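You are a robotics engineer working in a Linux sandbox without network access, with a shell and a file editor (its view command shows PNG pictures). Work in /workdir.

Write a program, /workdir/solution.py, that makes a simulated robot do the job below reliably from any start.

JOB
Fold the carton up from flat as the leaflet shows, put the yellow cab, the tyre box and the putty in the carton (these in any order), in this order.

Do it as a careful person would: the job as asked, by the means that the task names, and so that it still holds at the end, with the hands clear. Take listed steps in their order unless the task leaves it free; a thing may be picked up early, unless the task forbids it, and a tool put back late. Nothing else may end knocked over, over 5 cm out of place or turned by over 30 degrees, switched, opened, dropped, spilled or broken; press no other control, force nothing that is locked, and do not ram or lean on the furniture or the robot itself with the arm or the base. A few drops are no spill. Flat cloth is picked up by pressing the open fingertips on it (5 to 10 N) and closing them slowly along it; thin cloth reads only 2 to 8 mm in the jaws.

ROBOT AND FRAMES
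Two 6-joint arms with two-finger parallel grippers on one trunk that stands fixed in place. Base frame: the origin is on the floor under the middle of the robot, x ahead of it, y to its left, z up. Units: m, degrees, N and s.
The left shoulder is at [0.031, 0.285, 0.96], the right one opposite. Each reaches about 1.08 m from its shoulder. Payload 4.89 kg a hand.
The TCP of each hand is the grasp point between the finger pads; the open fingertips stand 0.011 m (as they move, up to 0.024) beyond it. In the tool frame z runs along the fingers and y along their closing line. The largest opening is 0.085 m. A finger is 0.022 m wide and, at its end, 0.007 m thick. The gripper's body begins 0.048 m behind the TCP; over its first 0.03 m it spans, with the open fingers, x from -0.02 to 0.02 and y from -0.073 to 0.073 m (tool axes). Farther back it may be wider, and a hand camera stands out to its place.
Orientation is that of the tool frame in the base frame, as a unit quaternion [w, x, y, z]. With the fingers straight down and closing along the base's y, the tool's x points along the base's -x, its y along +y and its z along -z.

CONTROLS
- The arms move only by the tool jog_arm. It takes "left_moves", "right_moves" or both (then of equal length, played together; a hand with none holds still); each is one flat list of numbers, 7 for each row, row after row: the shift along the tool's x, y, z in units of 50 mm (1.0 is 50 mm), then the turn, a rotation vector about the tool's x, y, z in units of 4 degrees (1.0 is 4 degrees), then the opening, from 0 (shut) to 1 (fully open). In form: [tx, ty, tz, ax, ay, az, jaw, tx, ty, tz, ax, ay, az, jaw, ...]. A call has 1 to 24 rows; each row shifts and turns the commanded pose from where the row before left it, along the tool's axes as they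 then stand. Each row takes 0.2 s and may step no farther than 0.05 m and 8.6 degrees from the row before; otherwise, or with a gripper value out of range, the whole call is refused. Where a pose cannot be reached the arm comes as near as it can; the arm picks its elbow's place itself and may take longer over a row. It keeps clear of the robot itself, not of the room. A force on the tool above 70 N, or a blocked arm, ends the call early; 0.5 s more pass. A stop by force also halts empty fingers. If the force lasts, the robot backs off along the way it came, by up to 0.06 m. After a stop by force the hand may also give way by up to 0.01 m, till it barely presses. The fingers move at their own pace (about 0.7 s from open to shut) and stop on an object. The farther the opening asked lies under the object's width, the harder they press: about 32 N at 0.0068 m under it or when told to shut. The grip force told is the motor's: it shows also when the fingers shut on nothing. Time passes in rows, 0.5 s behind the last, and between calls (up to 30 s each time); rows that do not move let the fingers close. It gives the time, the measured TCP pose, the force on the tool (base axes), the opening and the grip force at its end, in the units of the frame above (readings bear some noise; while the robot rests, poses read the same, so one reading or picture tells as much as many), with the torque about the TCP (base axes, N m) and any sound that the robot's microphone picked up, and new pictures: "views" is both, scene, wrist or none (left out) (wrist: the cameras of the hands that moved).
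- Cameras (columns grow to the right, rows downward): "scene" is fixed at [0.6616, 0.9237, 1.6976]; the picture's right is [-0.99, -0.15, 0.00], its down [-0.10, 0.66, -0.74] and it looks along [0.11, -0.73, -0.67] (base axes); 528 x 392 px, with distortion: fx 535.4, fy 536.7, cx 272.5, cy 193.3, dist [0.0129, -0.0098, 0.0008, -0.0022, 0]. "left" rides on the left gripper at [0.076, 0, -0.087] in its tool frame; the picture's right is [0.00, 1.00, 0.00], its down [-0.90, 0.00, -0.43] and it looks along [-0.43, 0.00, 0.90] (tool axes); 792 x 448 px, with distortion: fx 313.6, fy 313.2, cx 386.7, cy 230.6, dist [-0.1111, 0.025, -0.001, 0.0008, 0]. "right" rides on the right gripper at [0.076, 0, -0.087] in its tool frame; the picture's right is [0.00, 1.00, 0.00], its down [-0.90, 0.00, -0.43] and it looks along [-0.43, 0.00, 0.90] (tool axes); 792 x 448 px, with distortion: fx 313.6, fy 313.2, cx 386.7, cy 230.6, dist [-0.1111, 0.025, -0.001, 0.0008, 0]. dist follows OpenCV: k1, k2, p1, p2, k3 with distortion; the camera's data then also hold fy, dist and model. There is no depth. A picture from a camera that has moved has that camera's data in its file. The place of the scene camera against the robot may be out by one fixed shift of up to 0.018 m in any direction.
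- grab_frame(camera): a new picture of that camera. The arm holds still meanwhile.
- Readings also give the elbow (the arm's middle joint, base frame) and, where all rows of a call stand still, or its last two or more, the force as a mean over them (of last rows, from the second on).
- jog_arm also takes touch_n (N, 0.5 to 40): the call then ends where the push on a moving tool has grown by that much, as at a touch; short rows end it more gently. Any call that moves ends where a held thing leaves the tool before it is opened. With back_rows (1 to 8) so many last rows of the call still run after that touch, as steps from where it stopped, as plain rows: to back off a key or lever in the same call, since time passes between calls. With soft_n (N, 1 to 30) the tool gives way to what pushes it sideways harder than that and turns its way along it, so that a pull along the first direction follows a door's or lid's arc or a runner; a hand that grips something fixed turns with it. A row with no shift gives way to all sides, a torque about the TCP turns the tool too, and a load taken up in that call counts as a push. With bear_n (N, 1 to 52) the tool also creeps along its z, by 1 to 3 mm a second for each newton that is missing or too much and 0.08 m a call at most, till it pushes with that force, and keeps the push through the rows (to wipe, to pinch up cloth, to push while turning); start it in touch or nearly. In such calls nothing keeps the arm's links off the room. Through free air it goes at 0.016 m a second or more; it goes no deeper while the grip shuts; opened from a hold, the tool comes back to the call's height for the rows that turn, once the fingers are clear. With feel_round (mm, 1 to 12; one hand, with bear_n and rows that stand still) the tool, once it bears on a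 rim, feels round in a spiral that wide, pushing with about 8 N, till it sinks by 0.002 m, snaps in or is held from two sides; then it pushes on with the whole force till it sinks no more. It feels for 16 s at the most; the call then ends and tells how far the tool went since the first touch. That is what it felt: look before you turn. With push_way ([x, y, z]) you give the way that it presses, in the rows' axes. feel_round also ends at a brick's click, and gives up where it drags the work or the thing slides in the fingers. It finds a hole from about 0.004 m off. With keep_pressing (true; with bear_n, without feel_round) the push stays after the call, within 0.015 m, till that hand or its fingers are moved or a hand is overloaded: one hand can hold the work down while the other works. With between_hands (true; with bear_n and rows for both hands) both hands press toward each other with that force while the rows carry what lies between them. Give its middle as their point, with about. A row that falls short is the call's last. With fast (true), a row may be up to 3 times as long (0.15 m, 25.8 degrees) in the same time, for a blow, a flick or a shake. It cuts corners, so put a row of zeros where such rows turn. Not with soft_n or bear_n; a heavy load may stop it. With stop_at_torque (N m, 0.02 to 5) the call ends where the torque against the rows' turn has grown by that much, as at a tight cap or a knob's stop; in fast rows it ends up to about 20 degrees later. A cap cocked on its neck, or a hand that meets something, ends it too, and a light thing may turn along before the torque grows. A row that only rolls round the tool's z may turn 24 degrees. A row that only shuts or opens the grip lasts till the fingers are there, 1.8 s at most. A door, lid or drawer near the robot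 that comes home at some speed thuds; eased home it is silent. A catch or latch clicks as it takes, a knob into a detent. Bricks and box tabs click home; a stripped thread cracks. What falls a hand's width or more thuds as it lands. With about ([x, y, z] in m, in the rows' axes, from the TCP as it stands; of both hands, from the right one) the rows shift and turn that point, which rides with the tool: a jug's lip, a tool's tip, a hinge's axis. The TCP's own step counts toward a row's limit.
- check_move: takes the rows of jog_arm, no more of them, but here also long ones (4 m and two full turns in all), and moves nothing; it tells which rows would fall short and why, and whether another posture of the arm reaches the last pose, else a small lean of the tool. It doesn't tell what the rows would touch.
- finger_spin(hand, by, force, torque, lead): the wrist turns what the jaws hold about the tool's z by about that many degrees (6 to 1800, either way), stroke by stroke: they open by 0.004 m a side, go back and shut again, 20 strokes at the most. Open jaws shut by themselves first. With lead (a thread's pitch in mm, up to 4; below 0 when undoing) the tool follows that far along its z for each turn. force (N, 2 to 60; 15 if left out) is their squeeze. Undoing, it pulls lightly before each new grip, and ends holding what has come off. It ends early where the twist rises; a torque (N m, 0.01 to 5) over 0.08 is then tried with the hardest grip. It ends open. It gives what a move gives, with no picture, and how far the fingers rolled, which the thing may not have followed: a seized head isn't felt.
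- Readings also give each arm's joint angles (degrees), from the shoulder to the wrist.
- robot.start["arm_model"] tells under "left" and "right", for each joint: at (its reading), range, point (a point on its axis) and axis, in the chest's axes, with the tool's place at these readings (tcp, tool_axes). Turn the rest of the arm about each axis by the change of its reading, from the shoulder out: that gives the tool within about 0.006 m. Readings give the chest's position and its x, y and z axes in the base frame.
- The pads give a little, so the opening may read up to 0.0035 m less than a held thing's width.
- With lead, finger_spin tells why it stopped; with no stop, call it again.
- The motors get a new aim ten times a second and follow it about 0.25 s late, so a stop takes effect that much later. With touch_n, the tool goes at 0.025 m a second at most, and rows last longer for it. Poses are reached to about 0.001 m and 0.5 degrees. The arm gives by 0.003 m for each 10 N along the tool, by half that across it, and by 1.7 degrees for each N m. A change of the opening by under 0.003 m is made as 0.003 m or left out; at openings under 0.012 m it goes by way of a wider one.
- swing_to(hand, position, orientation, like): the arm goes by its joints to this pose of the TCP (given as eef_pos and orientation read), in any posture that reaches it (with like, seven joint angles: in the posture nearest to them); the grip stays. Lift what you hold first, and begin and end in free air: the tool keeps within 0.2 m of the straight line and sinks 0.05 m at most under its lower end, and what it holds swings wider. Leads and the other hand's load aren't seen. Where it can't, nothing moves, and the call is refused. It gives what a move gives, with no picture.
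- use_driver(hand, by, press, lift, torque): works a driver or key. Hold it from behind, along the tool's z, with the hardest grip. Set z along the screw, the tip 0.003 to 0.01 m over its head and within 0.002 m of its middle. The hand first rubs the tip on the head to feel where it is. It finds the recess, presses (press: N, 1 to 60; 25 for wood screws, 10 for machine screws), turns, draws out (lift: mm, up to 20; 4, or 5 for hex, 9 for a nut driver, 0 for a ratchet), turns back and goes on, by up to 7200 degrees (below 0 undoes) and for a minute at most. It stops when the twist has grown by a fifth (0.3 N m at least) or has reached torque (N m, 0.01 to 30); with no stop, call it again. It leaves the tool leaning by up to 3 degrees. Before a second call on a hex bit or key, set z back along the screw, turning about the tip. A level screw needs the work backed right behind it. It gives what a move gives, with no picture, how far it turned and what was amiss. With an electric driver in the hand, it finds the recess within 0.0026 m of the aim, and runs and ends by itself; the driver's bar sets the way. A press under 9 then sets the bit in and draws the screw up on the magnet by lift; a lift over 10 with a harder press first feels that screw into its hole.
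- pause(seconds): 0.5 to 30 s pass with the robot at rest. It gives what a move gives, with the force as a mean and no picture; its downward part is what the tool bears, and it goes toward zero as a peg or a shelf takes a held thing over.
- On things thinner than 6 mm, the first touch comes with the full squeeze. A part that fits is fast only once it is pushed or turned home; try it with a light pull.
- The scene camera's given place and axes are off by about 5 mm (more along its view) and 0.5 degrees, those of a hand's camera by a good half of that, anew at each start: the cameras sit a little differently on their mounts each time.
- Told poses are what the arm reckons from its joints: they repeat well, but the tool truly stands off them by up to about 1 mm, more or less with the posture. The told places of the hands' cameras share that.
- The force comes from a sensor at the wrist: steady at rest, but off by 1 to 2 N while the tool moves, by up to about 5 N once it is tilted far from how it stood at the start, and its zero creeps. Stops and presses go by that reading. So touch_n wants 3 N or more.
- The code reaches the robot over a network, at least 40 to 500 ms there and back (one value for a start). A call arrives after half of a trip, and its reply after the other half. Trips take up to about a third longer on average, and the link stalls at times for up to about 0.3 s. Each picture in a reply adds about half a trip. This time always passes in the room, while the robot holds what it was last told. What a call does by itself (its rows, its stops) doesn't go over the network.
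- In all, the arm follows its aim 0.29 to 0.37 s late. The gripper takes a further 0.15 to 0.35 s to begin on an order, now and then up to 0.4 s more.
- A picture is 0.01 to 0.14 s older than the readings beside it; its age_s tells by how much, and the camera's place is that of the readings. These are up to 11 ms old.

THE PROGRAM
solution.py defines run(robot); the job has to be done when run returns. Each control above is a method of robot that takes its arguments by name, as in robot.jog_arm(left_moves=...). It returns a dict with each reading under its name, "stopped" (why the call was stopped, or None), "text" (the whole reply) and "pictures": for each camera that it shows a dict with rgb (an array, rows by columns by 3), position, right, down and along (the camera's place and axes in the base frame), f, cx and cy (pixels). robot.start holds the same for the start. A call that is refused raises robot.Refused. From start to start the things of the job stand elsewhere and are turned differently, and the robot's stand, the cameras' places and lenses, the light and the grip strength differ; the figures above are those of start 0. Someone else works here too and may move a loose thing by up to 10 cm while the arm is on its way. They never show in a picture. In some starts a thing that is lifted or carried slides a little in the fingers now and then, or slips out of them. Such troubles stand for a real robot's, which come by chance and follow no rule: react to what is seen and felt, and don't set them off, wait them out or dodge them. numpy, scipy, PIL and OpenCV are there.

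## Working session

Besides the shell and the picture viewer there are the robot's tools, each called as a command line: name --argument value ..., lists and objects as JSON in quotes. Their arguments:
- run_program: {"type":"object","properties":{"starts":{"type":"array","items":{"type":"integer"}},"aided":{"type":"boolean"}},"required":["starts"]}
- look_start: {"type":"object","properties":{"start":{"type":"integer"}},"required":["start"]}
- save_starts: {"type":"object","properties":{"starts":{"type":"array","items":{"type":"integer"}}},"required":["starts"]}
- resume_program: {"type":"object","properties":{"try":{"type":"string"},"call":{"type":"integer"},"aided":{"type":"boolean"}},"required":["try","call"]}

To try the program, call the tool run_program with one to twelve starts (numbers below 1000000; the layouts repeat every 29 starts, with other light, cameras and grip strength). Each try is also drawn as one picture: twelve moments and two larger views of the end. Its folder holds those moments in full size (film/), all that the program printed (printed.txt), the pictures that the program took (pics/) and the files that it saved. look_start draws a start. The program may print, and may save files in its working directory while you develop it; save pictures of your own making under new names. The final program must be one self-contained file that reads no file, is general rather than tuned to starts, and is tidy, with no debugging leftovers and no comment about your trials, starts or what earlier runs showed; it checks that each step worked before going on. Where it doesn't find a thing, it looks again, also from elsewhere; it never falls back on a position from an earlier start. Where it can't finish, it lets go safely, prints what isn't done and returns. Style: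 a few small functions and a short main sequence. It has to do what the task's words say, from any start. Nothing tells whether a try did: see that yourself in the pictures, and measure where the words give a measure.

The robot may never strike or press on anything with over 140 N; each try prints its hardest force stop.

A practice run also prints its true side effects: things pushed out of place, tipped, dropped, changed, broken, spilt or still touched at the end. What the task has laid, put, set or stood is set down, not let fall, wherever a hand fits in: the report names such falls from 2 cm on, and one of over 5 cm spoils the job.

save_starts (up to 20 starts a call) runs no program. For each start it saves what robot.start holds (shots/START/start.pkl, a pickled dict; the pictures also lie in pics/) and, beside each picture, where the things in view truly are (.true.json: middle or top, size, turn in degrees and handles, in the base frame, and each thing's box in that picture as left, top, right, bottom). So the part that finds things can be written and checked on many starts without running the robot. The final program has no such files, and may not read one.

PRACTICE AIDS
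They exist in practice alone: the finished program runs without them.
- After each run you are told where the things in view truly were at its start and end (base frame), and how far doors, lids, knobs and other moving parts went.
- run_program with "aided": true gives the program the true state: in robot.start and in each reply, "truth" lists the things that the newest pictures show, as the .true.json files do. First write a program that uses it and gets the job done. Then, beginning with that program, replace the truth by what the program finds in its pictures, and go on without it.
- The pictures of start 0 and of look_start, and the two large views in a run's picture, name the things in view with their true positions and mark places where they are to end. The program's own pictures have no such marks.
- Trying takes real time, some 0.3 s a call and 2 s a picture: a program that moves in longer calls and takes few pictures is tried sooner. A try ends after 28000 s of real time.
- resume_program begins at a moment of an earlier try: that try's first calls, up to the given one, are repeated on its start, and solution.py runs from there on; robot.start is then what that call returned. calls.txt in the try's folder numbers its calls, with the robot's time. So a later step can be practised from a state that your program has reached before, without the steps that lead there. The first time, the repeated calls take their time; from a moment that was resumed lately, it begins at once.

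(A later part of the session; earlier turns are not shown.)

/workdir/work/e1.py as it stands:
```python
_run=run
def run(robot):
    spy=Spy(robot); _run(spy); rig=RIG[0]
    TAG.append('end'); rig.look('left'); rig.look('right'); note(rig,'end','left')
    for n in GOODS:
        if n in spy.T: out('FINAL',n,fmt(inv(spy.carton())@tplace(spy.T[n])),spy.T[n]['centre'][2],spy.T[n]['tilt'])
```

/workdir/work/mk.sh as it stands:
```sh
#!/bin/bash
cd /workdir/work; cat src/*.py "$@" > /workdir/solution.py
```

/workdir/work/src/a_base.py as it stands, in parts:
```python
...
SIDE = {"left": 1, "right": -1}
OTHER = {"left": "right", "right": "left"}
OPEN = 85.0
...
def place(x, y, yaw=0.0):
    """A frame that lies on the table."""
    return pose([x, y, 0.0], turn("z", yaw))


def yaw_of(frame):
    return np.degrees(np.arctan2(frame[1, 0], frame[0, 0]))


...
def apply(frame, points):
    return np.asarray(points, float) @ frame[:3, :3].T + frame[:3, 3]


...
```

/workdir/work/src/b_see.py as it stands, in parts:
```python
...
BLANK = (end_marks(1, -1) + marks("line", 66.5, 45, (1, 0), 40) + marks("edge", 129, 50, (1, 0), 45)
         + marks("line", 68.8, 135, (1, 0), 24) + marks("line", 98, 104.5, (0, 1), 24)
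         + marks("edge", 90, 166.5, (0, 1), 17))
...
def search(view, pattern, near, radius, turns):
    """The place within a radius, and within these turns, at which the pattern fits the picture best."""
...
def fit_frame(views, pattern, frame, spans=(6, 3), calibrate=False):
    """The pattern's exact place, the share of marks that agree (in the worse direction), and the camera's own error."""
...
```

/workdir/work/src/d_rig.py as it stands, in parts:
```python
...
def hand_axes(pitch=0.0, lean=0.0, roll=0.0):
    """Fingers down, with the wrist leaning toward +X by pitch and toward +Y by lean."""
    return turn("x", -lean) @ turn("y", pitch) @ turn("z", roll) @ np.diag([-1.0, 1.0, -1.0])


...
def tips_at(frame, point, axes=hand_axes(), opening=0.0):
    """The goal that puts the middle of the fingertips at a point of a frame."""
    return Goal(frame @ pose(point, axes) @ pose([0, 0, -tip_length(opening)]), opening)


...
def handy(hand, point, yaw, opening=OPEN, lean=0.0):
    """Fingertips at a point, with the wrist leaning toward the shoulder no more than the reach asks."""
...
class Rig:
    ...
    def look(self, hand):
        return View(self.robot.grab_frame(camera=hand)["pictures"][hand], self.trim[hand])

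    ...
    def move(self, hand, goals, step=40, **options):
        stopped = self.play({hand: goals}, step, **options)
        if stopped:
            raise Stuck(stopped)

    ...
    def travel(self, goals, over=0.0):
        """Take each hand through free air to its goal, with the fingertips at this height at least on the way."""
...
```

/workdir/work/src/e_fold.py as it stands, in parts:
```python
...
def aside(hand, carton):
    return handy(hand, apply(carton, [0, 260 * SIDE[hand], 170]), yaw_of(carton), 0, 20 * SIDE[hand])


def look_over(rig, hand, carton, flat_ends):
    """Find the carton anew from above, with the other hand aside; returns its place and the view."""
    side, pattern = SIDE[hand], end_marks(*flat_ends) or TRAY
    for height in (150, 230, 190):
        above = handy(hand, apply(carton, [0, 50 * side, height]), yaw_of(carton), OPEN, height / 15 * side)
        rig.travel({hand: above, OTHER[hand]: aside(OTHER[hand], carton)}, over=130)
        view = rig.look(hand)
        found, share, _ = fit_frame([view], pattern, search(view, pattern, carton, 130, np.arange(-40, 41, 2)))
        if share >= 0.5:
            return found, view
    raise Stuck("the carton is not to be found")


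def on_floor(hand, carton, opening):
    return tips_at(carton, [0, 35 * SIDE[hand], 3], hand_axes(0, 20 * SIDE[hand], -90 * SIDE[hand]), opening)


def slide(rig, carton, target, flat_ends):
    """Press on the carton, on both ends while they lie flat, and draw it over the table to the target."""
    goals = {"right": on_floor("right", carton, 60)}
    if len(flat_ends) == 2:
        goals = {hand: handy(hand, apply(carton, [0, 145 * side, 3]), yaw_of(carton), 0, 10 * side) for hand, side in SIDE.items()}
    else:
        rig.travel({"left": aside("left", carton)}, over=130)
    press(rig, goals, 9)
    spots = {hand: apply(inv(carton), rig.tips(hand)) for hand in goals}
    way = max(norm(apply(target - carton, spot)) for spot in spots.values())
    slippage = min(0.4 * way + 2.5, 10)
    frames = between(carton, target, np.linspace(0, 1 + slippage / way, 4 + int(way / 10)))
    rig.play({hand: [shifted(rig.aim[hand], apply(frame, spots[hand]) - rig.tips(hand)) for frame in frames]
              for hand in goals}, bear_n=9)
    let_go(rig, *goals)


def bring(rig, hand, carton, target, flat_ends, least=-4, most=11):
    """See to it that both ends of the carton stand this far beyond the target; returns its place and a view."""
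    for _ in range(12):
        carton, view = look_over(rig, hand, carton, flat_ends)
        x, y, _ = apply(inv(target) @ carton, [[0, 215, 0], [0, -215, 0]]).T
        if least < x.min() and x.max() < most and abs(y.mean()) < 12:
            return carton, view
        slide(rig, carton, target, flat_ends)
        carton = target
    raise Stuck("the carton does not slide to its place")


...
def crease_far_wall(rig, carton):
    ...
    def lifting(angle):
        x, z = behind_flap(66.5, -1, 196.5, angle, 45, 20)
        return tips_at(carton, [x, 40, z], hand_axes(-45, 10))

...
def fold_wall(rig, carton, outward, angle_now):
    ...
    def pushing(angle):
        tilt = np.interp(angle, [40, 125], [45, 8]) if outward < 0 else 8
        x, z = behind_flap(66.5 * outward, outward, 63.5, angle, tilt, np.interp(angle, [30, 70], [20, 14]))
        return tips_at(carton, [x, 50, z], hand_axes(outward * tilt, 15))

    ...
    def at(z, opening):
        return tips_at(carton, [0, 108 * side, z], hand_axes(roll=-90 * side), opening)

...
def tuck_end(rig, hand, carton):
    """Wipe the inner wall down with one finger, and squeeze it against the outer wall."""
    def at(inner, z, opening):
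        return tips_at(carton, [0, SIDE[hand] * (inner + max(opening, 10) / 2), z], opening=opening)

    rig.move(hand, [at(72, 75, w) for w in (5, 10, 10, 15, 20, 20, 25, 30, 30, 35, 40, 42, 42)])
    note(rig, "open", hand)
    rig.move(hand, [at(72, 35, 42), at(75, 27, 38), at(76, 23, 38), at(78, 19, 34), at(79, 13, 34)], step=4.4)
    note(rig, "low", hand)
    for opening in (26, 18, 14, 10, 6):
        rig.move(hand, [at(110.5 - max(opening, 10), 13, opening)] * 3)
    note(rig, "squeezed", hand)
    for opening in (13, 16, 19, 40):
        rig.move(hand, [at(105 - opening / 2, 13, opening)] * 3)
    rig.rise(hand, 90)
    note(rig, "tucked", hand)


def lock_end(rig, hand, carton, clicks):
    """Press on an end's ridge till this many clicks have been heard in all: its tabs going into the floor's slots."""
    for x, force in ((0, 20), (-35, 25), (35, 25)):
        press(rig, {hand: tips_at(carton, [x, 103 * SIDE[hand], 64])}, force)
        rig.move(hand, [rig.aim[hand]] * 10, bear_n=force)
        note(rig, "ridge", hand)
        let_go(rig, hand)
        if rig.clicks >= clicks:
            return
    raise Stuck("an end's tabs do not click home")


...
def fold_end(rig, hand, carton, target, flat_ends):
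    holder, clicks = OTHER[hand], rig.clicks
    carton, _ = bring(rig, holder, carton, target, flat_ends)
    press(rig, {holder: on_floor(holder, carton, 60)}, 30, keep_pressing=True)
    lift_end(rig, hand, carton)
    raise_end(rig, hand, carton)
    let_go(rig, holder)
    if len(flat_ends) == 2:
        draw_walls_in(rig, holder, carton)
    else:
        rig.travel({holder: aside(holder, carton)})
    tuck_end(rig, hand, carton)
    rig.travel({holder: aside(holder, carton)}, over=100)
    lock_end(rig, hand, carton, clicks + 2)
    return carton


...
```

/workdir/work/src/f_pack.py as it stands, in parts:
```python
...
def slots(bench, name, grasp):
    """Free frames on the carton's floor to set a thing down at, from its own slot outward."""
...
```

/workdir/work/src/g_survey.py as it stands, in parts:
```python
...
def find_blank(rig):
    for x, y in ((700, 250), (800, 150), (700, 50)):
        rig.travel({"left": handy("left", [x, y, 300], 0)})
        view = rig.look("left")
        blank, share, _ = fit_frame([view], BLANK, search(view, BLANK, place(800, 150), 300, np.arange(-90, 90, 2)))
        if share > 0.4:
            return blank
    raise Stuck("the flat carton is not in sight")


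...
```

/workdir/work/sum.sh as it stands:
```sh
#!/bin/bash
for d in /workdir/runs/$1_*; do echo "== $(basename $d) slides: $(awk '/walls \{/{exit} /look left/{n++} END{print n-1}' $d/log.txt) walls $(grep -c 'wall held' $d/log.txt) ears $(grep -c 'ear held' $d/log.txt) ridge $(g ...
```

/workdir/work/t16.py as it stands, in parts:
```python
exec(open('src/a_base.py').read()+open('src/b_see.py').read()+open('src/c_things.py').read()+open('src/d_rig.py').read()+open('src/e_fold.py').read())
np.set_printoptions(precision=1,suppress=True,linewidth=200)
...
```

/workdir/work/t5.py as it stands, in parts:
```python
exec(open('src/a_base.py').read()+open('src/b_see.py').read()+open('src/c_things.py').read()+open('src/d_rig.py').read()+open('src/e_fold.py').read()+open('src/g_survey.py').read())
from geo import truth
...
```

```bash
cd /workdir/work; python3 - <<'E'
import re
def sub(f,a,b):
    s=open(f).read(); assert s.count(a)==1,(f,a,s.count(a)); open(f,'w').write(s.replace(a,b))
g='src/g_survey.py'; e='src/e_fold.py'
sub(g,'''        blank, share, _ = fit_frame([view], BLANK, search(view, BLANK, place(800, 150), 300, np.arange(-90, 90, 2)))
        if share > 0.4:''','''        blank = search(view, BLANK, place(800, 150), 300, np.arange(-90, 90, 2))
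        blank, share, _ = fit_frame([view], BLANK, blank, calibrate=True)
        if share > 0.55:''')
sub(e,'''    for height in (150, 230, 190):
        above = handy(hand, apply(carton, [0, 50 * side, height]), yaw_of(carton), OPEN, height / 15 * side)
        rig.travel({hand: above, OTHER[hand]: aside(OTHER[hand], carton)}, over=130)
        view = rig.look(hand)
        found, share, _ = fit_frame([view], pattern, search(view, pattern, carton, 130, np.arange(-40, 41, 2)))
''','''    for x, height, radius in ((0, 150, 130), (0, 230, 260), (60, 190, 260), (120, 280, 300)):
        above = handy(hand, apply(carton, [x, 50 * side, height]), yaw_of(carton), OPEN, height / 15 * side)
        rig.travel({hand: above, OTHER[hand]: aside(OTHER[hand], carton)}, over=130)
        view, turns = rig.look(hand), np.arange(-0.3 * radius, 0.3 * radius, 2)
        found, share, _ = fit_frame([view], pattern, search(view, pattern, carton, radius, turns))
''')
sub(e,'''    """Press on the carton, on both ends while they lie flat, and draw it over the table to the target."""
    goals = {"right": on_floor("right", carton, 60)}
    if len(flat_ends) == 2:
        goals = {hand: handy(hand, apply(carton, [0, 145 * side, 3]), yaw_of(carton), 0, 10 * side) for hand, side in SIDE.items()}
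    else:
        rig.travel({"left": aside("left", carton)}, over=130)
''','''    """Press on the carton's flat ends, or else on its floor, and draw it over the table to the target."""
    goals = {"right": on_floor("right", carton, 60)}
    goals.update({hand: handy(hand, apply(carton, [0, 155 * side, 3]), yaw_of(carton), 0, 10 * side)
                  for hand, side in SIDE.items() if side in flat_ends})
''')
sub(e,'''        x, y, _ = apply(inv(target) @ carton, [[0, 215, 0], [0, -215, 0]]).T
''','''        x, y, _ = apply(inv(target) @ carton, [[0, side * reach, 0] for side, reach in ends.items()]).T
''')
sub(e,'''    for _ in range(12):
        carton, view = look_over(rig, hand, carton, flat_ends)''','''    ends = {side: 215 if side in flat_ends else 35 for side in (1, -1)}
    for _ in range(12):
        carton, view = look_over(rig, hand, carton, flat_ends)''')
sub(e,'''        if least < x.min() and x.max() < most and abs(y.mean()) < 12:''','''        if least < x.min() and x.max() < most and abs((inv(target) @ carton)[1, 3]) < 12:''')
sub(e,'''        x, y, _ = apply(inv(target) @ carton, [[0, side * reach, 0] for side, reach in ends.items()]).T
        if least < x.min() and x.max() < most and abs((inv(target) @ carton)[1, 3]) < 12:''','''        off = inv(target) @ carton
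        if all(least < x < most for x in apply(off, ends)[:, 0]) and abs(off[1, 3]) < 12:''')
sub(e,'''    ends = {side: 215 if side in flat_ends else 35 for side in (1, -1)}''','''    ends = [[0, side * (215 if side in flat_ends else 35), 0] for side in (1, -1)]''')
sub(e,'''        return tips_at(carton, [x, 40, z], hand_axes(-45, 10))''','''        return tips_at(carton, [x, 40, z], hand_axes(-45, 4))''')
sub(e,'''        tilt = np.interp(angle, [40, 125], [45, 8]) if outward < 0 else 8
''','''        tilt, lean = (np.interp(angle, [40, 125], [45, 8]), np.interp(angle, [20, 70], [4, 15])) if outward < 0 else (8, 15)
''')
sub(e,'''hand_axes(outward * tilt, 15))''','''hand_axes(outward * tilt, lean))''')
sub(e,'''(5, 10, 10, 15, 20, 20, 25, 30, 30, 35, 40, 42, 42)])''','''(5, 10, 10, 15, 20, 20, 25, 30, 30, 35, 40, 40, 45, 50, 54, 54)])''')
sub(e,'''    rig.move(hand, [at(72, 35, 42), at(75, 27, 38), at(76, 23, 38), at(78, 19, 34), at(79, 13, 34)], step=4.4)
''','''    way_down = ((72, 56, 54), (72, 53, 50), (72, 50, 46), (72, 47, 42), (72, 35, 42), (75, 27, 38), (76, 23, 38), (78, 19, 34), (79, 13, 34))
    rig.move(hand, [at(*point) for point in way_down], step=4.4)
''')
sub(e,'''def lock_end(rig, hand, carton, clicks):
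    """Press on an end's ridge till this many clicks have been heard in all: its tabs going into the floor's slots."""
    for x, force in ((0, 20), (-35, 25), (35, 25)):
''','''def lock_end(rig, hand, carton, flat_ends, clicks):
    """Press on an end's ridge till this many clicks have been heard in all: its tabs going into the floor's slots."""
    for x, force in ((0, 20), (-35, 25), (35, 25)):
        carton, _ = look_over(rig, hand, carton, flat_ends)
''')
sub(e,'''        if rig.clicks >= clicks:
            return
''','''        if rig.clicks >= clicks:
            return carton
''')
sub(e,'''    rig.travel({holder: aside(holder, carton)}, over=100)
    lock_end(rig, hand, carton, clicks + 2)
    return carton
''','''    return lock_end(rig, hand, carton, set(flat_ends) - {SIDE[hand]}, clicks + 2)
''')
E
grep -n "def look_over" -A14 src/e_fold.py; grep -n "def fold_end" -A18 src/e_fold.py; grep -B3 -A3 "look .* err" ../runs/036_start12/log.txt | grep -c look
```

```text
40:def look_over(rig, hand, carton, flat_ends):
41-    """Find the carton anew from above, with the other hand aside; returns its place and the view."""
42-    side, pattern = SIDE[hand], end_marks(*flat_ends) or TRAY
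43-    for x, height, radius in ((0, 150, 130), (0, 230, 260), (60, 190, 260), (120, 280, 300)):
44-        above = handy(hand, apply(carton, [x, 50 * side, height]), yaw_of(carton), OPEN, height / 15 * side)
45-        rig.travel({hand: above, OTHER[hand]: aside(OTHER[hand], carton)}, over=130)
46-        view, turns = rig.look(hand), np.arange(-0.3 * radius, 0.3 * radius, 2)
47-        found, share, _ = fit_frame([view], pattern, search(view, pattern, carton, radius, turns))
48-        if share >= 0.5:
49-            return found, view
50-    raise Stuck("the carton is not to be found")
51-
52-
53-def on_floor(hand, carton, opening):
54-    return tips_at(carton, [0, 35 * SIDE[hand], 3], hand_axes(0, 20 * SIDE[hand], -90 * SIDE[hand]), opening)
276:def fold_end(rig, hand, carton, target, flat_ends):
277-    holder, clicks = OTHER[hand], rig.clicks
278-    carton, _ = bring(rig, holder, carton, target, flat_ends)
279-    press(rig, {holder: on_floor(holder, carton, 60)}, 30, keep_pressing=True)
280-    lift_end(rig, hand, carton)
281-    raise_end(rig, hand, carton)
282-    let_go(rig, holder)
283-    if len(flat_ends) == 2:
284-        draw_walls_in(rig, holder, carton)
285-    else:
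286-        rig.travel({holder: aside(holder, carton)})
287-    tuck_end(rig, hand, carton)
288-    return lock_end(rig, hand, carton, set(flat_ends) - {SIDE[hand]}, clicks + 2)
289-
290-
291-def fold_carton(rig, carton, target):
292-    carton, _ = bring(rig, "left", carton, target, (1, -1), -3.5, 4.5)
293-    carton = fold_walls(rig, carton, target)
294-    for hand in SIDE:
20
```

```bash
cd /workdir/work; python3 - <<'E'
def sub(f,a,b):
    s=open(f).read(); assert s.count(a)==1,(f,a,s.count(a)); open(f,'w').write(s.replace(a,b))
e='src/e_fold.py'
sub(e,'''    return lock_end(rig, hand, carton, set''','''    rig.travel({holder: aside(holder, carton)}, over=100)
    return lock_end(rig, hand, carton, set''')
E
./mk.sh dev.py e1.py; python3 -c "import ast;ast.parse(open('/workdir/solution.py').read())"
```

```text
(no output)
```

run_program --starts '[56,47,39,51,31,32,34,35]' --aided true

```text
start 56: the program ran to its end; ended at 584 s after 291 calls; force stops 0; side effects: none; picture: runs/039_start56/film.png
truly, at the start (base frame, m): carton middle [0.832, 0.144, 0.741], turned 62.0 degrees; yellow cab middle [0.972, -0.18, 0.767], turned -48.0 degrees; carton inside top [0.828, 0.146, 0.743], turned 62.0 degrees; tyre box middle [0.841, -0.142, 0.758], turned 63.0 degrees; putty middle [0.933, -0.299, 0.759], turned 105.0 degrees; carton left back ear middle [0.683, 0.072, 0.741], turned to 0.0 degrees (shut 90.0, open 0.0); carton back wall middle [0.745, 0.191, 0.741], turned to 0.0 degrees (shut 90.0, open 0.0); carton left inner wall middle [0.733, -0.04, 0.741], turned to 0.0 degrees (shut 90.0, open 0.0); carton left wall top middle [0.749, -0.01, 0.741], turned to 0.0 degrees (shut 90.0, open 0.0); carton left outer wall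 middle [0.766, 0.021, 0.741], turned to 0.0 degrees (shut 90.0, open 0.0); carton left front ear middle [0.853, -0.02, 0.741], turned to 0.0 degrees (shut 90.0, open 0.0)
truly, at the end (base frame, m): carton middle [0.741, 0.081, 0.741], turned 91.0 degrees; yellow cab middle [0.74, 0.03, 0.77], turned 91.0 degrees; carton inside top [0.737, 0.081, 0.743], turned 91.0 degrees; tyre box middle [0.741, 0.096, 0.761], turned 1.0 degrees; putty middle [0.739, 0.152, 0.762], turned -178.0 degrees; carton left wall top middle [0.743, -0.025, 0.805], turned to 89.5 degrees (shut 90.0, open 0.0); carton left inner wall middle [0.743, -0.021, 0.774], turned to 89.8 degrees (shut 90.0, open 0.0); carton left outer wall middle [0.743, -0.028, 0.773], turned to 89.6 degrees (shut 90.0, open 0.0); carton left back ear middle [0.706, -0.025, 0.772], turned to 89.6 degrees (shut 90.0, open 0.0); carton left front ear middle [0.78, -0.024, 0.772], turned to 89.6 degrees (shut 90.0, open 0.0); carton back wall middle [0.674, 0.079, 0.773], turned to 89.4 degrees (shut 90.0, open 0.0); carton front wall middle [0.808, 0.082, 0.773], turned to 89.2 degrees (shut 90.0, open 0.0); carton right wall top middle [0.738, 0.186, 0.804], turned to 91.1 degrees (shut 90.0, open 0.0); carton right inner wall middle [0.738, 0.182, 0.773], turned to 88.3 degrees (shut 90.0, open 0.0); carton right outer wall middle [0.738, 0.189, 0.773], turned to 89.6 degrees (shut 90.0, open 0.0); carton right back ear middle [0.701, 0.185, 0.772], turned to 89.6 degrees (shut 90.0, open 0.0)
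truly, parts that move: carton left back ear turns from 90 (shut) to 0 (open) degrees: 0 at the start, -0.1 to 144.7 on the way, 89.6 at the end; carton back wall turns from 90 (shut) to 0 (open) degrees: 0 at the start, 0 to 132.6 on the way, 89.4 at the end; carton left inner wall turns from 90 (shut) to 0 (open) degrees: 0 at the start, 0 to 100.7 on the way, 89.8 at the end; carton left wall top turns from 90 (shut) to 0 (open) degrees: 0 at the start, 0 to 96.6 on the way, 89.5 at the end; carton left outer wall turns from 90 (shut) to 0 (open) degrees: 0 at the start, 0 to 96.2 on the way, 89.6 at the end; carton left front ear turns from 90 (shut) to 0 (open) degrees: 0 at the start, -0.1 to 141.6 on the way, 89.6 at the end; carton right back ear turns from 90 (shut) to 0 (open) degrees: 0 at the start, -0.1 to 140.8 on the way, 89.6 at the end; carton right outer wall turns from 90 (shut) to 0 (open) degrees: 0 at the start, 0 to 89.7 on the way, 89.6 at the end
The carton is folded, and the cab, the tyre box and the putty are in it.

start 47: the program ran to its end; ended at 656 s after 281 calls; force stops 0; side effects: none; picture: runs/039_start47/film.png
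truly, at the start (base frame, m): carton middle [0.802, 0.216, 0.741], turned -48.0 degrees; yellow cab middle [0.81, -0.122, 0.767], turned 111.0 degrees; carton inside top [0.805, 0.218, 0.743], turned -48.0 degrees; tyre box middle [0.707, -0.142, 0.758], turned 133.0 degrees; putty middle [0.952, -0.198, 0.759], turned -84.0 degrees; carton left front ear middle [0.64, 0.251, 0.741], turned to 0.0 degrees (shut 90.0, open 0.0); carton left outer wall middle [0.709, 0.32, 0.741], turned to 0.0 degrees (shut 90.0, open 0.0); carton left wall top middle [0.686, 0.346, 0.741], turned to 0.0 degrees (shut 90.0, open 0.0); carton front wall middle [0.729, 0.15, 0.741], turned to 0.0 degrees (shut 90.0, open 0.0); carton left inner wall middle [0.663, 0.371, 0.741], turned to 0.0 degrees (shut 90.0, open 0.0); carton left back ear middle [0.784, 0.381, 0.741], turned to 0.0 degrees (shut 90.0, open 0.0); carton back wall middle [0.875, 0.281, 0.741], turned to 0.0 degrees (shut 90.0, open 0.0); carton right front ear middle [0.82, 0.051, 0.741], turned to 0.0 degrees (shut 90.0, open 0.0); carton right outer wall middle [0.896, 0.111, 0.741], turned to 0.0 degrees (shut 90.0, open 0.0); carton right wall top middle [0.919, 0.085, 0.741], turned to 0.0 degrees (shut 90.0, open 0.0); carton right back ear middle [0.964, 0.18, 0.741], turned to 0.0 degrees (shut 90.0, open 0.0)
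truly, at the end (base frame, m): carton middle [0.688, 0.138, 0.741], turned -88.0 degrees; yellow cab middle [0.689, 0.086, 0.77], turned 92.0 degrees; carton inside top [0.692, 0.138, 0.743], turned -88.0 degrees; tyre box middle [0.688, 0.153, 0.761], turned -178.0 degrees; putty middle [0.686, 0.209, 0.762], turned -11.0 degrees; carton right wall top middle [0.691, 0.033, 0.804], turned to 90.6 degrees (shut 90.0, open 0.0); carton right inner wall middle [0.691, 0.037, 0.773], turned to 88.7 degrees (shut 90.0, open 0.0); carton right outer wall middle [0.691, 0.03, 0.773], turned to 89.6 degrees (shut 90.0, open 0.0); carton right front ear middle [0.654, 0.032, 0.772], turned to 89.6 degrees (shut 90.0, open 0.0); carton right back ear middle [0.728, 0.034, 0.772], turned to 89.6 degrees (shut 90.0, open 0.0); carton front wall middle [0.621, 0.136, 0.773], turned to 89.4 degrees (shut 90.0, open 0.0); carton back wall middle [0.755, 0.14, 0.773], turned to 89.2 degrees (shut 90.0, open 0.0); carton left wall top middle [0.685, 0.243, 0.805], turned to 89.3 degrees (shut 90.0, open 0.0); carton left inner wall middle [0.685, 0.239, 0.774], turned to 90.0 degrees (shut 90.0, open 0.0); carton left outer wall middle [0.685, 0.247, 0.773], turned to 89.6 degrees (shut 90.0, open 0.0); carton left front ear middle [0.648, 0.242, 0.772], turned to 89.6 degrees (shut 90.0, open 0.0)
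truly, parts that move: carton left front ear turns from 90 (shut) to 0 (open) degrees: 0 at the start, -0.2 to 144.1 on the way, 89.6 at the end; carton left outer wall turns from 90 (shut) to 0 (open) degrees: 0 at the start, 0 to 89.9 on the way, 89.6 at the end; carton left wall top turns from 90 (shut) to 0 (open) degrees: 0 at the start, 0 to 98.3 on the way, 89.3 at the end; carton front wall turns from 90 (shut) to 0 (open) degrees: 0 at the start, 0 to 130.1 on the way, 89.4 at the end; carton left inner wall turns from 90 (shut) to 0 (open) degrees: 0 at the start, 0 to 109.2 on the way, 90 at the end; carton left back ear turns from 90 (shut) to 0 (open) degrees: 0 at the start, -0.6 to 138.5 on the way, 89.6 at the end; carton back wall turns from 90 (shut) to 0 (open) degrees: 0 at the start, 0 to 134.4 on the way, 89.2 at the end; carton right front ear turns from 90 (shut) to 0 (open) degrees: 0 at the start, -0.1 to 147.7 on the way, 89.6 at the end
The carton is folded, and the cab, the tyre box and the putty are in it.

start 39: the program ran to its end; ended at 761 s after 338 calls; force stops 0; side effects: none; picture: runs/039_start39/film.png
truly, at the start (base frame, m): carton middle [0.814, 0.167, 0.741], turned 94.0 degrees; yellow cab middle [1.016, 0.0, 0.767], turned 86.0 degrees; carton inside top [0.81, 0.167, 0.743], turned 94.0 degrees; tyre box middle [0.879, -0.135, 0.758], turned -117.0 degrees; putty middle [0.992, -0.267, 0.759], turned -104.0 degrees; carton left back ear middle [0.726, 0.026, 0.741], turned to 0.0 degrees (shut 90.0, open 0.0); carton left inner wall middle [0.828, -0.042, 0.741], turned to 0.0 degrees (shut 90.0, open 0.0); carton back wall middle [0.716, 0.161, 0.741], turned to -0.0 degrees (shut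 90.0, open 0.0); carton right back ear middle [0.708, 0.295, 0.741], turned to 0.0 degrees (shut 90.0, open 0.0); carton left wall top middle [0.825, -0.007, 0.741], turned to 0.0 degrees (shut 90.0, open 0.0); carton left outer wall middle [0.823, 0.027, 0.741], turned to 0.0 degrees (shut 90.0, open 0.0); carton right outer wall middle [0.805, 0.307, 0.741], turned to 0.0 degrees (shut 90.0, open 0.0); carton right wall top middle [0.802, 0.342, 0.741], turned to 0.0 degrees (shut 90.0, open 0.0)
truly, at the end (base frame, m): carton middle [0.784, 0.009, 0.741], turned 94.0 degrees; yellow cab middle [0.789, -0.047, 0.77], turned 94.0 degrees; carton inside top [0.78, 0.008, 0.743], turned 94.0 degrees; tyre box middle [0.785, 0.025, 0.761], turned -177.0 degrees; putty middle [0.78, 0.079, 0.762], turned -26.0 degrees; carton left wall top middle [0.791, -0.096, 0.804], turned to 92.3 degrees (shut 90.0, open 0.0); carton left inner wall middle [0.79, -0.093, 0.773], turned to 87.0 degrees (shut 90.0, open 0.0); carton left outer wall middle [0.791, -0.1, 0.773], turned to 89.6 degrees (shut 90.0, open 0.0); carton left front ear middle [0.828, -0.094, 0.772], turned to 89.6 degrees (shut 90.0, open 0.0); carton left back ear middle [0.754, -0.099, 0.772], turned to 89.6 degrees (shut 90.0, open 0.0); carton back wall middle [0.717, 0.004, 0.773], turned to 89.4 degrees (shut 90.0, open 0.0); carton front wall middle [0.851, 0.013, 0.773], turned to 89.2 degrees (shut 90.0, open 0.0); carton right wall top middle [0.777, 0.114, 0.805], turned to 87.4 degrees (shut 90.0, open 0.0); carton right inner wall middle [0.778, 0.11, 0.774], turned to 92.0 degrees (shut 90.0, open 0.0); carton right outer wall middle [0.777, 0.117, 0.773], turned to 89.6 degrees (shut 90.0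, open 0.0); carton right back ear middle [0.741, 0.111, 0.772], turned to 89.6 degrees (shut 90.0, open 0.0)
truly, parts that move: carton left back ear turns from 90 (shut) to 0 (open) degrees: 0 at the start, -0.1 to 147 on the way, 89.6 at the end; carton left inner wall turns from 90 (shut) to 0 (open) degrees: 0 at the start, 0 to 109.2 on the way, 87 at the end; carton back wall turns from 90 (shut) to 0 (open) degrees: -0 at the start, -0 to 131.7 on the way, 89.4 at the end; carton right back ear turns from 90 (shut) to 0 (open) degrees: 0 at the start, -0.1 to 142.3 on the way, 89.6 at the end; carton left wall top turns from 90 (shut) to 0 (open) degrees: 0 at the start, 0 to 99.3 on the way, 92.3 at the end; carton left outer wall turns from 90 (shut) to 0 (open) degrees: 0 at the start, 0 to 96.6 on the way, 89.6 at the end; carton right outer wall turns from 90 (shut) to 0 (open) degrees: 0 at the start, 0 to 90.3 on the way, 89.6 at the end; carton right wall top turns from 90 (shut) to 0 (open) degrees: 0 at the start, 0 to 98.3 on the way, 87.4 at the end
The carton is folded, and the cab, the tyre box and the putty are in it.

start 51: the program ran to its end; ended at 750 s after 339 calls; force stops 0; side effects: none; picture: runs/039_start51/film.png
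truly, at the start (base frame, m): carton middle [0.827, 0.233, 0.741], turned -114.0 degrees; yellow cab middle [0.947, -0.025, 0.767], turned 165.0 degrees; carton inside top [0.831, 0.232, 0.743], turned -114.0 degrees; tyre box middle [1.017, -0.137, 0.758], turned -20.0 degrees; putty middle [0.726, -0.087, 0.759], turned 126.0 degrees; carton right front ear middle [0.684, 0.149, 0.741], turned to 0.0 degrees (shut 90.0, open 0.0); carton front wall middle [0.737, 0.273, 0.741], turned to 0.0 degrees (shut 90.0, open 0.0); carton right outer wall middle [0.771, 0.105, 0.741], turned to 0.0 degrees (shut 90.0, open 0.0); carton right wall top middle [0.757, 0.073, 0.741], turned to 0.0 degrees (shut 90.0, open 0.0); carton right inner wall middle [0.743, 0.042, 0.741], turned to 0.0 degrees (shut 90.0, open 0.0); carton left front ear middle [0.793, 0.396, 0.741], turned to 0.0 degrees (shut 90.0, open 0.0)
truly, at the end (base frame, m): carton middle [0.741, 0.084, 0.741], turned -89.0 degrees; yellow cab middle [0.743, 0.029, 0.77], turned -88.0 degrees; carton inside top [0.745, 0.084, 0.743], turned -89.0 degrees; tyre box middle [0.741, 0.099, 0.761], turned 0.0 degrees; putty middle [0.74, 0.154, 0.762], turned -156.0 degrees; carton right wall top middle [0.743, -0.021, 0.804], turned to 92.7 degrees (shut 90.0, open 0.0); carton right inner wall middle [0.743, -0.018, 0.773], turned to 86.7 degrees (shut 90.0, open 0.0); carton right outer wall middle [0.743, -0.025, 0.773], turned to 89.6 degrees (shut 90.0, open 0.0); carton right back ear middle [0.78, -0.02, 0.772], turned to 89.6 degrees (shut 90.0, open 0.0); carton right front ear middle [0.706, -0.022, 0.772], turned to 89.6 degrees (shut 90.0, open 0.0); carton back wall middle [0.808, 0.085,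 0.773], turned to 89.2 degrees (shut 90.0, open 0.0); carton front wall middle [0.674, 0.082, 0.773], turned to 89.4 degrees (shut 90.0, open 0.0); carton left wall top middle [0.738, 0.189, 0.805], turned to 90.0 degrees (shut 90.0, open 0.0); carton left inner wall middle [0.738, 0.185, 0.773], turned to 89.4 degrees (shut 90.0, open 0.0); carton left outer wall middle [0.738, 0.192, 0.773], turned to 89.6 degrees (shut 90.0, open 0.0); carton left front ear middle [0.701, 0.188, 0.772], turned to 89.6 degrees (shut 90.0, open 0.0)
truly, parts that move: carton right front ear turns from 90 (shut) to 0 (open) degrees: 0 at the start, -0.2 to 145 on the way, 89.6 at the end; carton front wall turns from 90 (shut) to 0 (open) degrees: 0 at the start, 0 to 130.9 on the way, 89.4 at the end; carton right outer wall turns from 90 (shut) to 0 (open) degrees: 0 at the start, 0 to 96.4 on the way, 89.6 at the end; carton right wall top turns from 90 (shut) to 0 (open) degrees: 0 at the start, 0 to 98.5 on the way, 92.7 at the end; carton right inner wall turns from 90 (shut) to 0 (open) degrees: 0 at the start, 0 to 99.6 on the way, 86.7 at the end; carton left front ear turns from 90 (shut) to 0 (open) degrees: 0 at the start, -0.2 to 143.6 on the way, 89.6 at the end; carton left outer wall turns from 90 (shut) to 0 (open) degrees: 0 at the start, 0 to 89.9 on the way, 89.6 at the end; carton back wall turns from 90 (shut) to 0 (open) degrees: 0 at the start, 0 to 134.4 on the way, 89.2 at the end
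The carton is folded, and the cab, the tyre box and the putty are in it.

start 31: the program ran to its end; ended at 581 s after 283 calls; force stops 0; side effects: none; picture: runs/039_start31/film.png
truly, at the start (base frame, m): carton middle [0.759, 0.156, 0.741], turned 79.0 degrees; yellow cab middle [0.876, -0.11, 0.767], turned -139.0 degrees; carton inside top [0.755, 0.157, 0.743], turned 79.0 degrees; tyre box middle [0.744, -0.165, 0.758], turned -150.0 degrees; putty middle [0.954, 0.006, 0.759], turned 22.0 degrees; carton back wall middle [0.662, 0.174, 0.741], turned to 0.0 degrees (shut 90.0, open 0.0); carton right back ear middle [0.688, 0.306, 0.741], turned to 0.0 degrees (shut 90.0, open 0.0); carton right outer wall middle [0.784, 0.294, 0.741], turned to 0.0 degrees (shut 90.0, open 0.0); carton left back ear middle [0.639, 0.041, 0.741], turned to 0.0 degrees (shut 90.0, open 0.0); carton right wall top middle [0.791, 0.328, 0.741], turned to 0.0 degrees (shut 90.0, open 0.0); carton right inner wall middle [0.797, 0.362, 0.741], turned to 0.0 degrees (shut 90.0, open 0.0); carton left inner wall middle [0.72, -0.05, 0.741], turned to 0.0 degrees (shut 90.0, open 0.0); carton left outer wall middle [0.733, 0.018, 0.741], turned to 0.0 degrees (shut 90.0, open 0.0); carton left wall top middle [0.727, -0.016, 0.741], turned to 0.0 degrees (shut 90.0, open 0.0); carton front wall middle [0.855, 0.138, 0.741], turned to 0.0 degrees (shut 90.0, open 0.0); carton right front ear middle [0.878, 0.271, 0.741], turned to 0.0 degrees (shut 90.0, open 0.0)
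truly, at the end (base frame, m): carton middle [0.687, 0.14, 0.741], turned 93.0 degrees; yellow cab middle [0.691, 0.085, 0.77], turned -87.0 degrees; carton inside top [0.683, 0.14, 0.743], turned 93.0 degrees; tyre box middle [0.688, 0.154, 0.761], turned -177.0 degrees; putty middle [0.685, 0.209, 0.762], turned 88.0 degrees; carton left wall top middle [0.693, 0.035, 0.805], turned to 89.0 degrees (shut 90.0, open 0.0); carton left inner wall middle [0.693, 0.039, 0.774], turned to 90.4 degrees (shut 90.0, open 0.0); carton left outer wall middle [0.693, 0.032, 0.773], turned to 89.6 degrees (shut 90.0, open 0.0); carton left front ear middle [0.73, 0.037, 0.772], turned to 89.6 degrees (shut 90.0, open 0.0); carton left back ear middle [0.656, 0.033, 0.772], turned to 89.6 degrees (shut 90.0, open 0.0); carton front wall middle [0.754, 0.144, 0.773], turned to 89.2 degrees (shut 90.0, open 0.0); carton back wall middle [0.62, 0.136, 0.773], turned to 89.4 degrees (shut 90.0, open 0.0); carton right wall top middle [0.681, 0.245, 0.805], turned to 89.4 degrees (shut 90.0, open 0.0); carton right inner wall middle [0.682, 0.241, 0.774], turned to 90.0 degrees (shut 90.0, open 0.0); carton right outer wall middle [0.681, 0.249, 0.773], turned to 89.6 degrees (shut 90.0, open 0.0); carton right back ear middle [0.644, 0.243, 0.772], turned to 89.6 degrees (shut 90.0, open 0.0)
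truly, parts that move: carton back wall turns from 90 (shut) to 0 (open) degrees: 0 at the start, 0 to 133.2 on the way, 89.4 at the end; carton right back ear turns from 90 (shut) to 0 (open) degrees: 0 at the start, -0.1 to 141.9 on the way, 89.6 at the end; carton right outer wall turns from 90 (shut) to 0 (open) degrees: 0 at the start, 0 to 89.7 on the way, 89.6 at the end; carton left back ear turns from 90 (shut) to 0 (open) degrees: 0 at the start, -0.1 to 145.5 on the way, 89.6 at the end; carton right wall top turns from 90 (shut) to 0 (open) degrees: 0 at the start, 0 to 98.3 on the way, 89.4 at the end; carton right inner wall turns from 90 (shut) to 0 (open) degrees: 0 at the start, 0 to 100.9 on the way, 90 at the end; carton left inner wall turns from 90 (shut) to 0 (open) degrees: 0 at the start, 0 to 109.4 on the way, 90.4 at the end; carton left outer wall turns from 90 (shut) to 0 (open) degrees: 0 at the start, 0 to 96.1 on the way, 89.6 at the end
The carton is folded, and the cab, the tyre box and the putty are in it.

start 32: the program ran to its end; ended at 550 s after 269 calls; force stops 0; side effects: none; picture: runs/039_start32/film.png
truly, at the start (base frame, m): carton middle [0.801, 0.067, 0.741], turned 107.0 degrees; yellow cab middle [0.911, -0.25, 0.767], turned -10.0 degrees; carton inside top [0.797, 0.066, 0.743], turned 107.0 degrees; tyre box middle [0.796, -0.278, 0.758], turned 152.0 degrees; putty middle [0.691, -0.154, 0.759], turned 59.0 degrees; carton right back ear middle [0.669, 0.167, 0.741], turned to 0.0 degrees (shut 90.0, open 0.0); carton back wall middle [0.707, 0.038, 0.741], turned to 0.0 degrees (shut 90.0, open 0.0); carton right outer wall middle [0.759, 0.201, 0.741], turned to 0.0 degrees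 (shut 90.0, open 0.0); carton right wall top middle [0.749, 0.234, 0.741], turned to 0.0 degrees (shut 90.0, open 0.0); carton right inner wall middle [0.739, 0.267, 0.741], turned to 0.0 degrees (shut 90.0, open 0.0); carton left back ear middle [0.748, -0.09, 0.741], turned to 0.0 degrees (shut 90.0, open 0.0)
truly, at the end (base frame, m): carton middle [0.687, 0.129, 0.741], turned 92.0 degrees; yellow cab middle [0.688, 0.079, 0.77], turned 91.0 degrees; carton inside top [0.683, 0.129, 0.743], turned 92.0 degrees; tyre box middle [0.689, 0.146, 0.761], turned -179.0 degrees; putty middle [0.685, 0.2, 0.762], turned 125.0 degrees; carton left wall top middle [0.69, 0.024, 0.804], turned to 93.6 degrees (shut 90.0, open 0.0); carton left inner wall middle [0.69, 0.027, 0.773], turned to 85.8 degrees (shut 90.0, open 0.0); carton left outer wall middle [0.69, 0.02, 0.773], turned to 89.6 degrees (shut 90.0, open 0.0); carton left back ear middle [0.653, 0.023, 0.772], turned to 89.6 degrees (shut 90.0, open 0.0); carton left front ear middle [0.727, 0.025, 0.772], turned to 89.6 degrees (shut 90.0, open 0.0); carton back wall middle [0.62, 0.127, 0.773], turned to 89.4 degrees (shut 90.0, open 0.0); carton front wall middle [0.754, 0.131, 0.773], turned to 89.2 degrees (shut 90.0, open 0.0); carton right wall top middle [0.684, 0.234, 0.805], turned to 89.6 degrees (shut 90.0, open 0.0); carton right inner wall middle [0.684, 0.23, 0.774], turned to 89.7 degrees (shut 90.0, open 0.0); carton right outer wall middle [0.684, 0.237, 0.773], turned to 89.6 degrees (shut 90.0, open 0.0); carton right back ear middle [0.647, 0.233, 0.772], turned to 89.6 degrees (shut 90.0, open 0.0)
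truly, parts that move: carton right back ear turns from 90 (shut) to 0 (open) degrees: 0 at the start, -0.1 to 140.8 on the way, 89.6 at the end; carton back wall turns from 90 (shut) to 0 (open) degrees: 0 at the start, 0 to 130.9 on the way, 89.4 at the end; carton right outer wall turns from 90 (shut) to 0 (open) degrees: 0 at the start, 0 to 89.7 on the way, 89.6 at the end; carton right wall top turns from 90 (shut) to 0 (open) degrees: 0 at the start, -0.3 to 98.3 on the way, 89.6 at the end; carton right inner wall turns from 90 (shut) to 0 (open) degrees: 0 at the start, 0 to 102.4 on the way, 89.7 at the end; carton left back ear turns from 90 (shut) to 0 (open) degrees: 0 at the start, -0.1 to 144.9 on the way, 89.6 at the end; carton left inner wall turns from 90 (shut) to 0 (open) degrees: 0 at the start, 0 to 109.8 on the way, 85.8 at the end; carton left wall top turns from 90 (shut) to 0 (open) degrees: 0 at the start, 0 to 98.5 on the way, 93.6 at the end
The carton is folded, and the cab, the tyre box and the putty are in it.

start 34: the program ran to its end; ended at 645 s after 293 calls; force stops 0; side effects: none; picture: runs/039_start34/film.png
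truly, at the start (base frame, m): carton middle [0.842, 0.216, 0.741], turned -100.0 degrees; yellow cab middle [0.918, -0.053, 0.767], turned 9.0 degrees; carton inside top [0.846, 0.216, 0.743], turned -100.0 degrees; tyre box middle [0.76, -0.239, 0.758], turned 106.0 degrees; putty middle [0.805, -0.109, 0.759], turned -52.0 degrees; carton left front ear middle [0.77, 0.366, 0.741], turned to 0.0 degrees (shut 90.0, open 0.0); carton front wall middle [0.745, 0.234, 0.741], turned to 0.0 degrees (shut 90.0, open 0.0); carton left outer wall middle [0.866, 0.354, 0.741], turned to 0.0 degrees (shut 90.0, open 0.0); carton left wall top middle [0.873, 0.389, 0.741], turned to 0.0 degrees (shut 90.0, open 0.0); carton left inner wall middle [0.879, 0.422, 0.741], turned to 0.0 degrees (shut 90.0, open 0.0); carton right front ear middle [0.722, 0.101, 0.741], turned to 0.0 degrees (shut 90.0, open 0.0); carton left back ear middle [0.961, 0.332, 0.741], turned to 0.0 degrees (shut 90.0, open 0.0); carton back wall middle [0.938, 0.199, 0.741], turned to 0.0 degrees (shut 90.0, open 0.0); carton right outer wall middle [0.817, 0.079, 0.741], turned to 0.0 degrees (shut 90.0, open 0.0); carton right wall top middle [0.811, 0.044, 0.741], turned to 0.0 degrees (shut 90.0, open 0.0)
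truly, at the end (base frame, m): carton middle [0.688, 0.14, 0.741], turned -88.0 degrees; yellow cab middle [0.687, 0.091, 0.77], turned 91.0 degrees; carton inside top [0.692, 0.14, 0.743], turned -88.0 degrees; tyre box middle [0.687, 0.155, 0.761], turned -178.0 degrees; putty middle [0.684, 0.211, 0.762], turned 12.0 degrees; carton right wall top middle [0.691, 0.035, 0.805], turned to 87.0 degrees (shut 90.0, open 0.0); carton right inner wall middle [0.691, 0.039, 0.774], turned to 92.4 degrees (shut 90.0, open 0.0); carton right outer wall middle [0.691, 0.032, 0.773], turned to 89.6 degrees (shut 90.0, open 0.0); carton right front ear middle [0.654, 0.034, 0.772], turned to 89.6 degrees (shut 90.0, open 0.0); carton right back ear middle [0.728, 0.036, 0.772], turned to 89.6 degrees (shut 90.0, open 0.0); carton front wall middle [0.621, 0.138, 0.773], turned to 89.4 degrees (shut 90.0, open 0.0); carton back wall middle [0.755, 0.142, 0.773], turned to 89.1 degrees (shut 90.0, open 0.0); carton left wall top middle [0.684, 0.245, 0.805], turned to 88.1 degrees (shut 90.0, open 0.0); carton left inner wall middle [0.684, 0.242, 0.774], turned to 91.2 degrees (shut 90.0, open 0.0); carton left outer wall middle [0.684, 0.249, 0.773], turned to 89.6 degrees (shut 90.0, open 0.0); carton left front ear middle [0.648, 0.244, 0.772], turned to 89.6 degrees (shut 90.0, open 0.0)
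truly, parts that move: carton left front ear turns from 90 (shut) to 0 (open) degrees: 0 at the start, -0.1 to 144.3 on the way, 89.6 at the end; carton front wall turns from 90 (shut) to 0 (open) degrees: 0 at the start, 0 to 129.6 on the way, 89.4 at the end; carton left outer wall turns from 90 (shut) to 0 (open) degrees: 0 at the start, 0 to 89.8 on the way, 89.6 at the end; carton left wall top turns from 90 (shut) to 0 (open) degrees: 0 at the start, 0 to 98.3 on the way, 88.1 at the end; carton left inner wall turns from 90 (shut) to 0 (open) degrees: 0 at the start, 0 to 105.9 on the way, 91.2 at the end; carton right front ear turns from 90 (shut) to 0 (open) degrees: 0 at the start, -0.1 to 147.2 on the way, 89.6 at the end; carton left back ear turns from 90 (shut) to 0 (open) degrees: 0 at the start, -2.2 to 135.9 on the way, 89.6 at the end; carton back wall turns from 90 (shut) to 0 (open) degrees: 0 at the start, 0 to 135.5 on the way, 89.1 at the end
The carton is folded, and the cab, the tyre box and the putty are in it.

start 35: the program ran to its end; ended at 601 s after 276 calls; force stops 0; side effects: none; picture: runs/039_start35/film.png
truly, at the start (base frame, m): carton middle [0.815, 0.246, 0.741], turned -89.0 degrees; yellow cab middle [0.864, -0.082, 0.767], turned -116.0 degrees; carton inside top [0.819, 0.246, 0.743], turned -89.0 degrees; tyre box middle [0.733, -0.31, 0.758], turned -69.0 degrees; putty middle [0.667, -0.211, 0.759], turned -73.0 degrees; carton front wall middle [0.717, 0.243, 0.741], turned to 0.0 degrees (shut 90.0, open 0.0); carton left front ear middle [0.715, 0.378, 0.741], turned to 0.0 degrees (shut 90.0, open 0.0); carton right front ear middle [0.722, 0.109, 0.741], turned to 0.0 degrees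 (shut 90.0, open 0.0); carton left outer wall middle [0.812, 0.386, 0.741], turned to 0.0 degrees (shut 90.0, open 0.0); carton left wall top middle [0.811, 0.42, 0.741], turned to 0.0 degrees (shut 90.0, open 0.0); carton left inner wall middle [0.811, 0.455, 0.741], turned to 0.0 degrees (shut 90.0, open 0.0)
truly, at the end (base frame, m): carton middle [0.686, 0.138, 0.741], turned -87.0 degrees; yellow cab middle [0.689, 0.083, 0.77], turned -87.0 degrees; carton inside top [0.69, 0.138, 0.743], turned -87.0 degrees; tyre box middle [0.688, 0.153, 0.761], turned 3.0 degrees; putty middle [0.683, 0.207, 0.762], turned 7.0 degrees; carton right wall top middle [0.691, 0.032, 0.804], turned to 92.5 degrees (shut 90.0, open 0.0); carton right inner wall middle [0.691, 0.036, 0.773], turned to 86.8 degrees (shut 90.0, open 0.0); carton right outer wall middle [0.692, 0.029, 0.773], turned to 89.6 degrees (shut 90.0, open 0.0); carton right front ear middle [0.655, 0.031, 0.772], turned to 89.6 degrees (shut 90.0, open 0.0); carton right back ear middle [0.728, 0.034, 0.772], turned to 89.6 degrees (shut 90.0, open 0.0); carton front wall middle [0.62, 0.134, 0.773], turned to 89.4 degrees (shut 90.0, open 0.0); carton back wall middle [0.753, 0.141, 0.773], turned to 89.2 degrees (shut 90.0, open 0.0); carton left wall top middle [0.682, 0.243, 0.805], turned to 89.5 degrees (shut 90.0, open 0.0); carton left inner wall middle [0.682, 0.239, 0.774], turned to 89.9 degrees (shut 90.0, open 0.0); carton left outer wall middle [0.681, 0.246, 0.773], turned to 89.6 degrees (shut 90.0, open 0.0); carton left front ear middle [0.645, 0.241, 0.772], turned to 89.6 degrees (shut 90.0, open 0.0)
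truly, parts that move: carton front wall turns from 90 (shut) to 0 (open) degrees: 0 at the start, 0 to 130.9 on the way, 89.4 at the end; carton left front ear turns from 90 (shut) to 0 (open) degrees: 0 at the start, -0.1 to 142 on the way, 89.6 at the end; carton right front ear turns from 90 (shut) to 0 (open) degrees: 0 at the start, -0.1 to 146.9 on the way, 89.6 at the end; carton left outer wall turns from 90 (shut) to 0 (open) degrees: 0 at the start, 0 to 89.8 on the way, 89.6 at the end; carton left wall top turns from 90 (shut) to 0 (open) degrees: 0 at the start, 0 to 98.9 on the way, 89.5 at the end; carton left inner wall turns from 90 (shut) to 0 (open) degrees: 0 at the start, 0 to 100.2 on the way, 89.9 at the end; carton right outer wall turns from 90 (shut) to 0 (open) degrees: 0 at the start, 0 to 96 on the way, 89.6 at the end; carton back wall turns from 90 (shut) to 0 (open) degrees: 0 at the start, 0 to 134 on the way, 89.2 at the end
The carton is folded, and the cab, the tyre box and the putty are in it.
```

```bash
cd /workdir/work; ./sum.sh 039
```

```text
== 039_start31 slides: 2 walls 2 ears 4 ridge 2 carried 4 gmax  g 19.2 (1.8,13.9,179.6) 0.761 0 (0.8,-55.1,-90.4) 0.77 0 (2.1,69.0,84.6) 0.762 0 
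== 039_start32 slides: 2 walls 2 ears 4 ridge 2 carried 3 gmax  g 20.5 (2.5,16.9,179.3) 0.761 0 (-0.5,-50.0,89.3) 0.77 0 (0.1,71.0,123.3) 0.762 0 
== 039_start34 slides: 2 walls 2 ears 4 ridge 2 carried 5 gmax  g 41.0 (-0.5,15.0,-180.0) 0.761 0 (-2.7,-48.9,89.0) 0.77 0 (-1.6,71.1,10.0) 0.762 0 
!! STUCK stopped in row 3 (right hand): the held thing left the tool; the commanded pose is now the measured  pack:1059 < carry:1228 < carry:979 < take:952 < move:501
== 039_start35 slides: 3 walls 2 ears 4 ridge 2 carried 3 gmax  g 17.7 (2.7,14.9,0.5) 0.761 0 (0.6,-55.1,-89.5) 0.77 0 (0.1,69.1,4.5) 0.762 0 
== 039_start39 slides: 1 walls 2 ears 4 ridge 2 carried 6 gmax  g 17.7 (1.9,15.9,179.6) 0.761 0 (1.7,-56.2,90.6) 0.77 0 (0.1,70.1,-29.4) 0.762 0 
== 039_start47 slides: 3 walls 2 ears 4 ridge 2 carried 3 gmax  g 18.5 (0.4,15.0,-179.7) 0.761 0 (-0.5,-52.0,90.3) 0.77 0 (0.1,71.0,-12.7) 0.762 0 
== 039_start51 slides: 3 walls 2 ears 4 ridge 2 carried 8 gmax  g 31.5 (0.4,15.0,-1.4) 0.761 0 (0.7,-55.0,-89.4) 0.77 0 (0.7,70.0,-157.4) 0.762 0 
!! STUCK stopped in row 3 (right hand): the held thing left the tool; the commanded pose is now the measured  carry:1228 < carry:980 < <genexpr>:980 < lower:959 < travel:
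!! STUCK stopped in row 3 (right hand): the held thing left the tool; the commanded pose is now the measured  move_aside:1036 < carry:1228 < carry:979 < take:952 < move:5
!! STUCK stopped in row 5 (right hand): the held thing left the tool; the commanded pose is now the measured  carry:1228 < carry:980 < <genexpr>:980 < lower:959 < travel:
== 039_start56 slides: 3 walls 2 ears 4 ridge 2 carried 4 gmax  g 18.4 (0.4,15.0,-0.4) 0.761 0 (-2.2,-51.0,89.6) 0.77 0 (-0.3,71.0,-179.4) 0.762 0 
```

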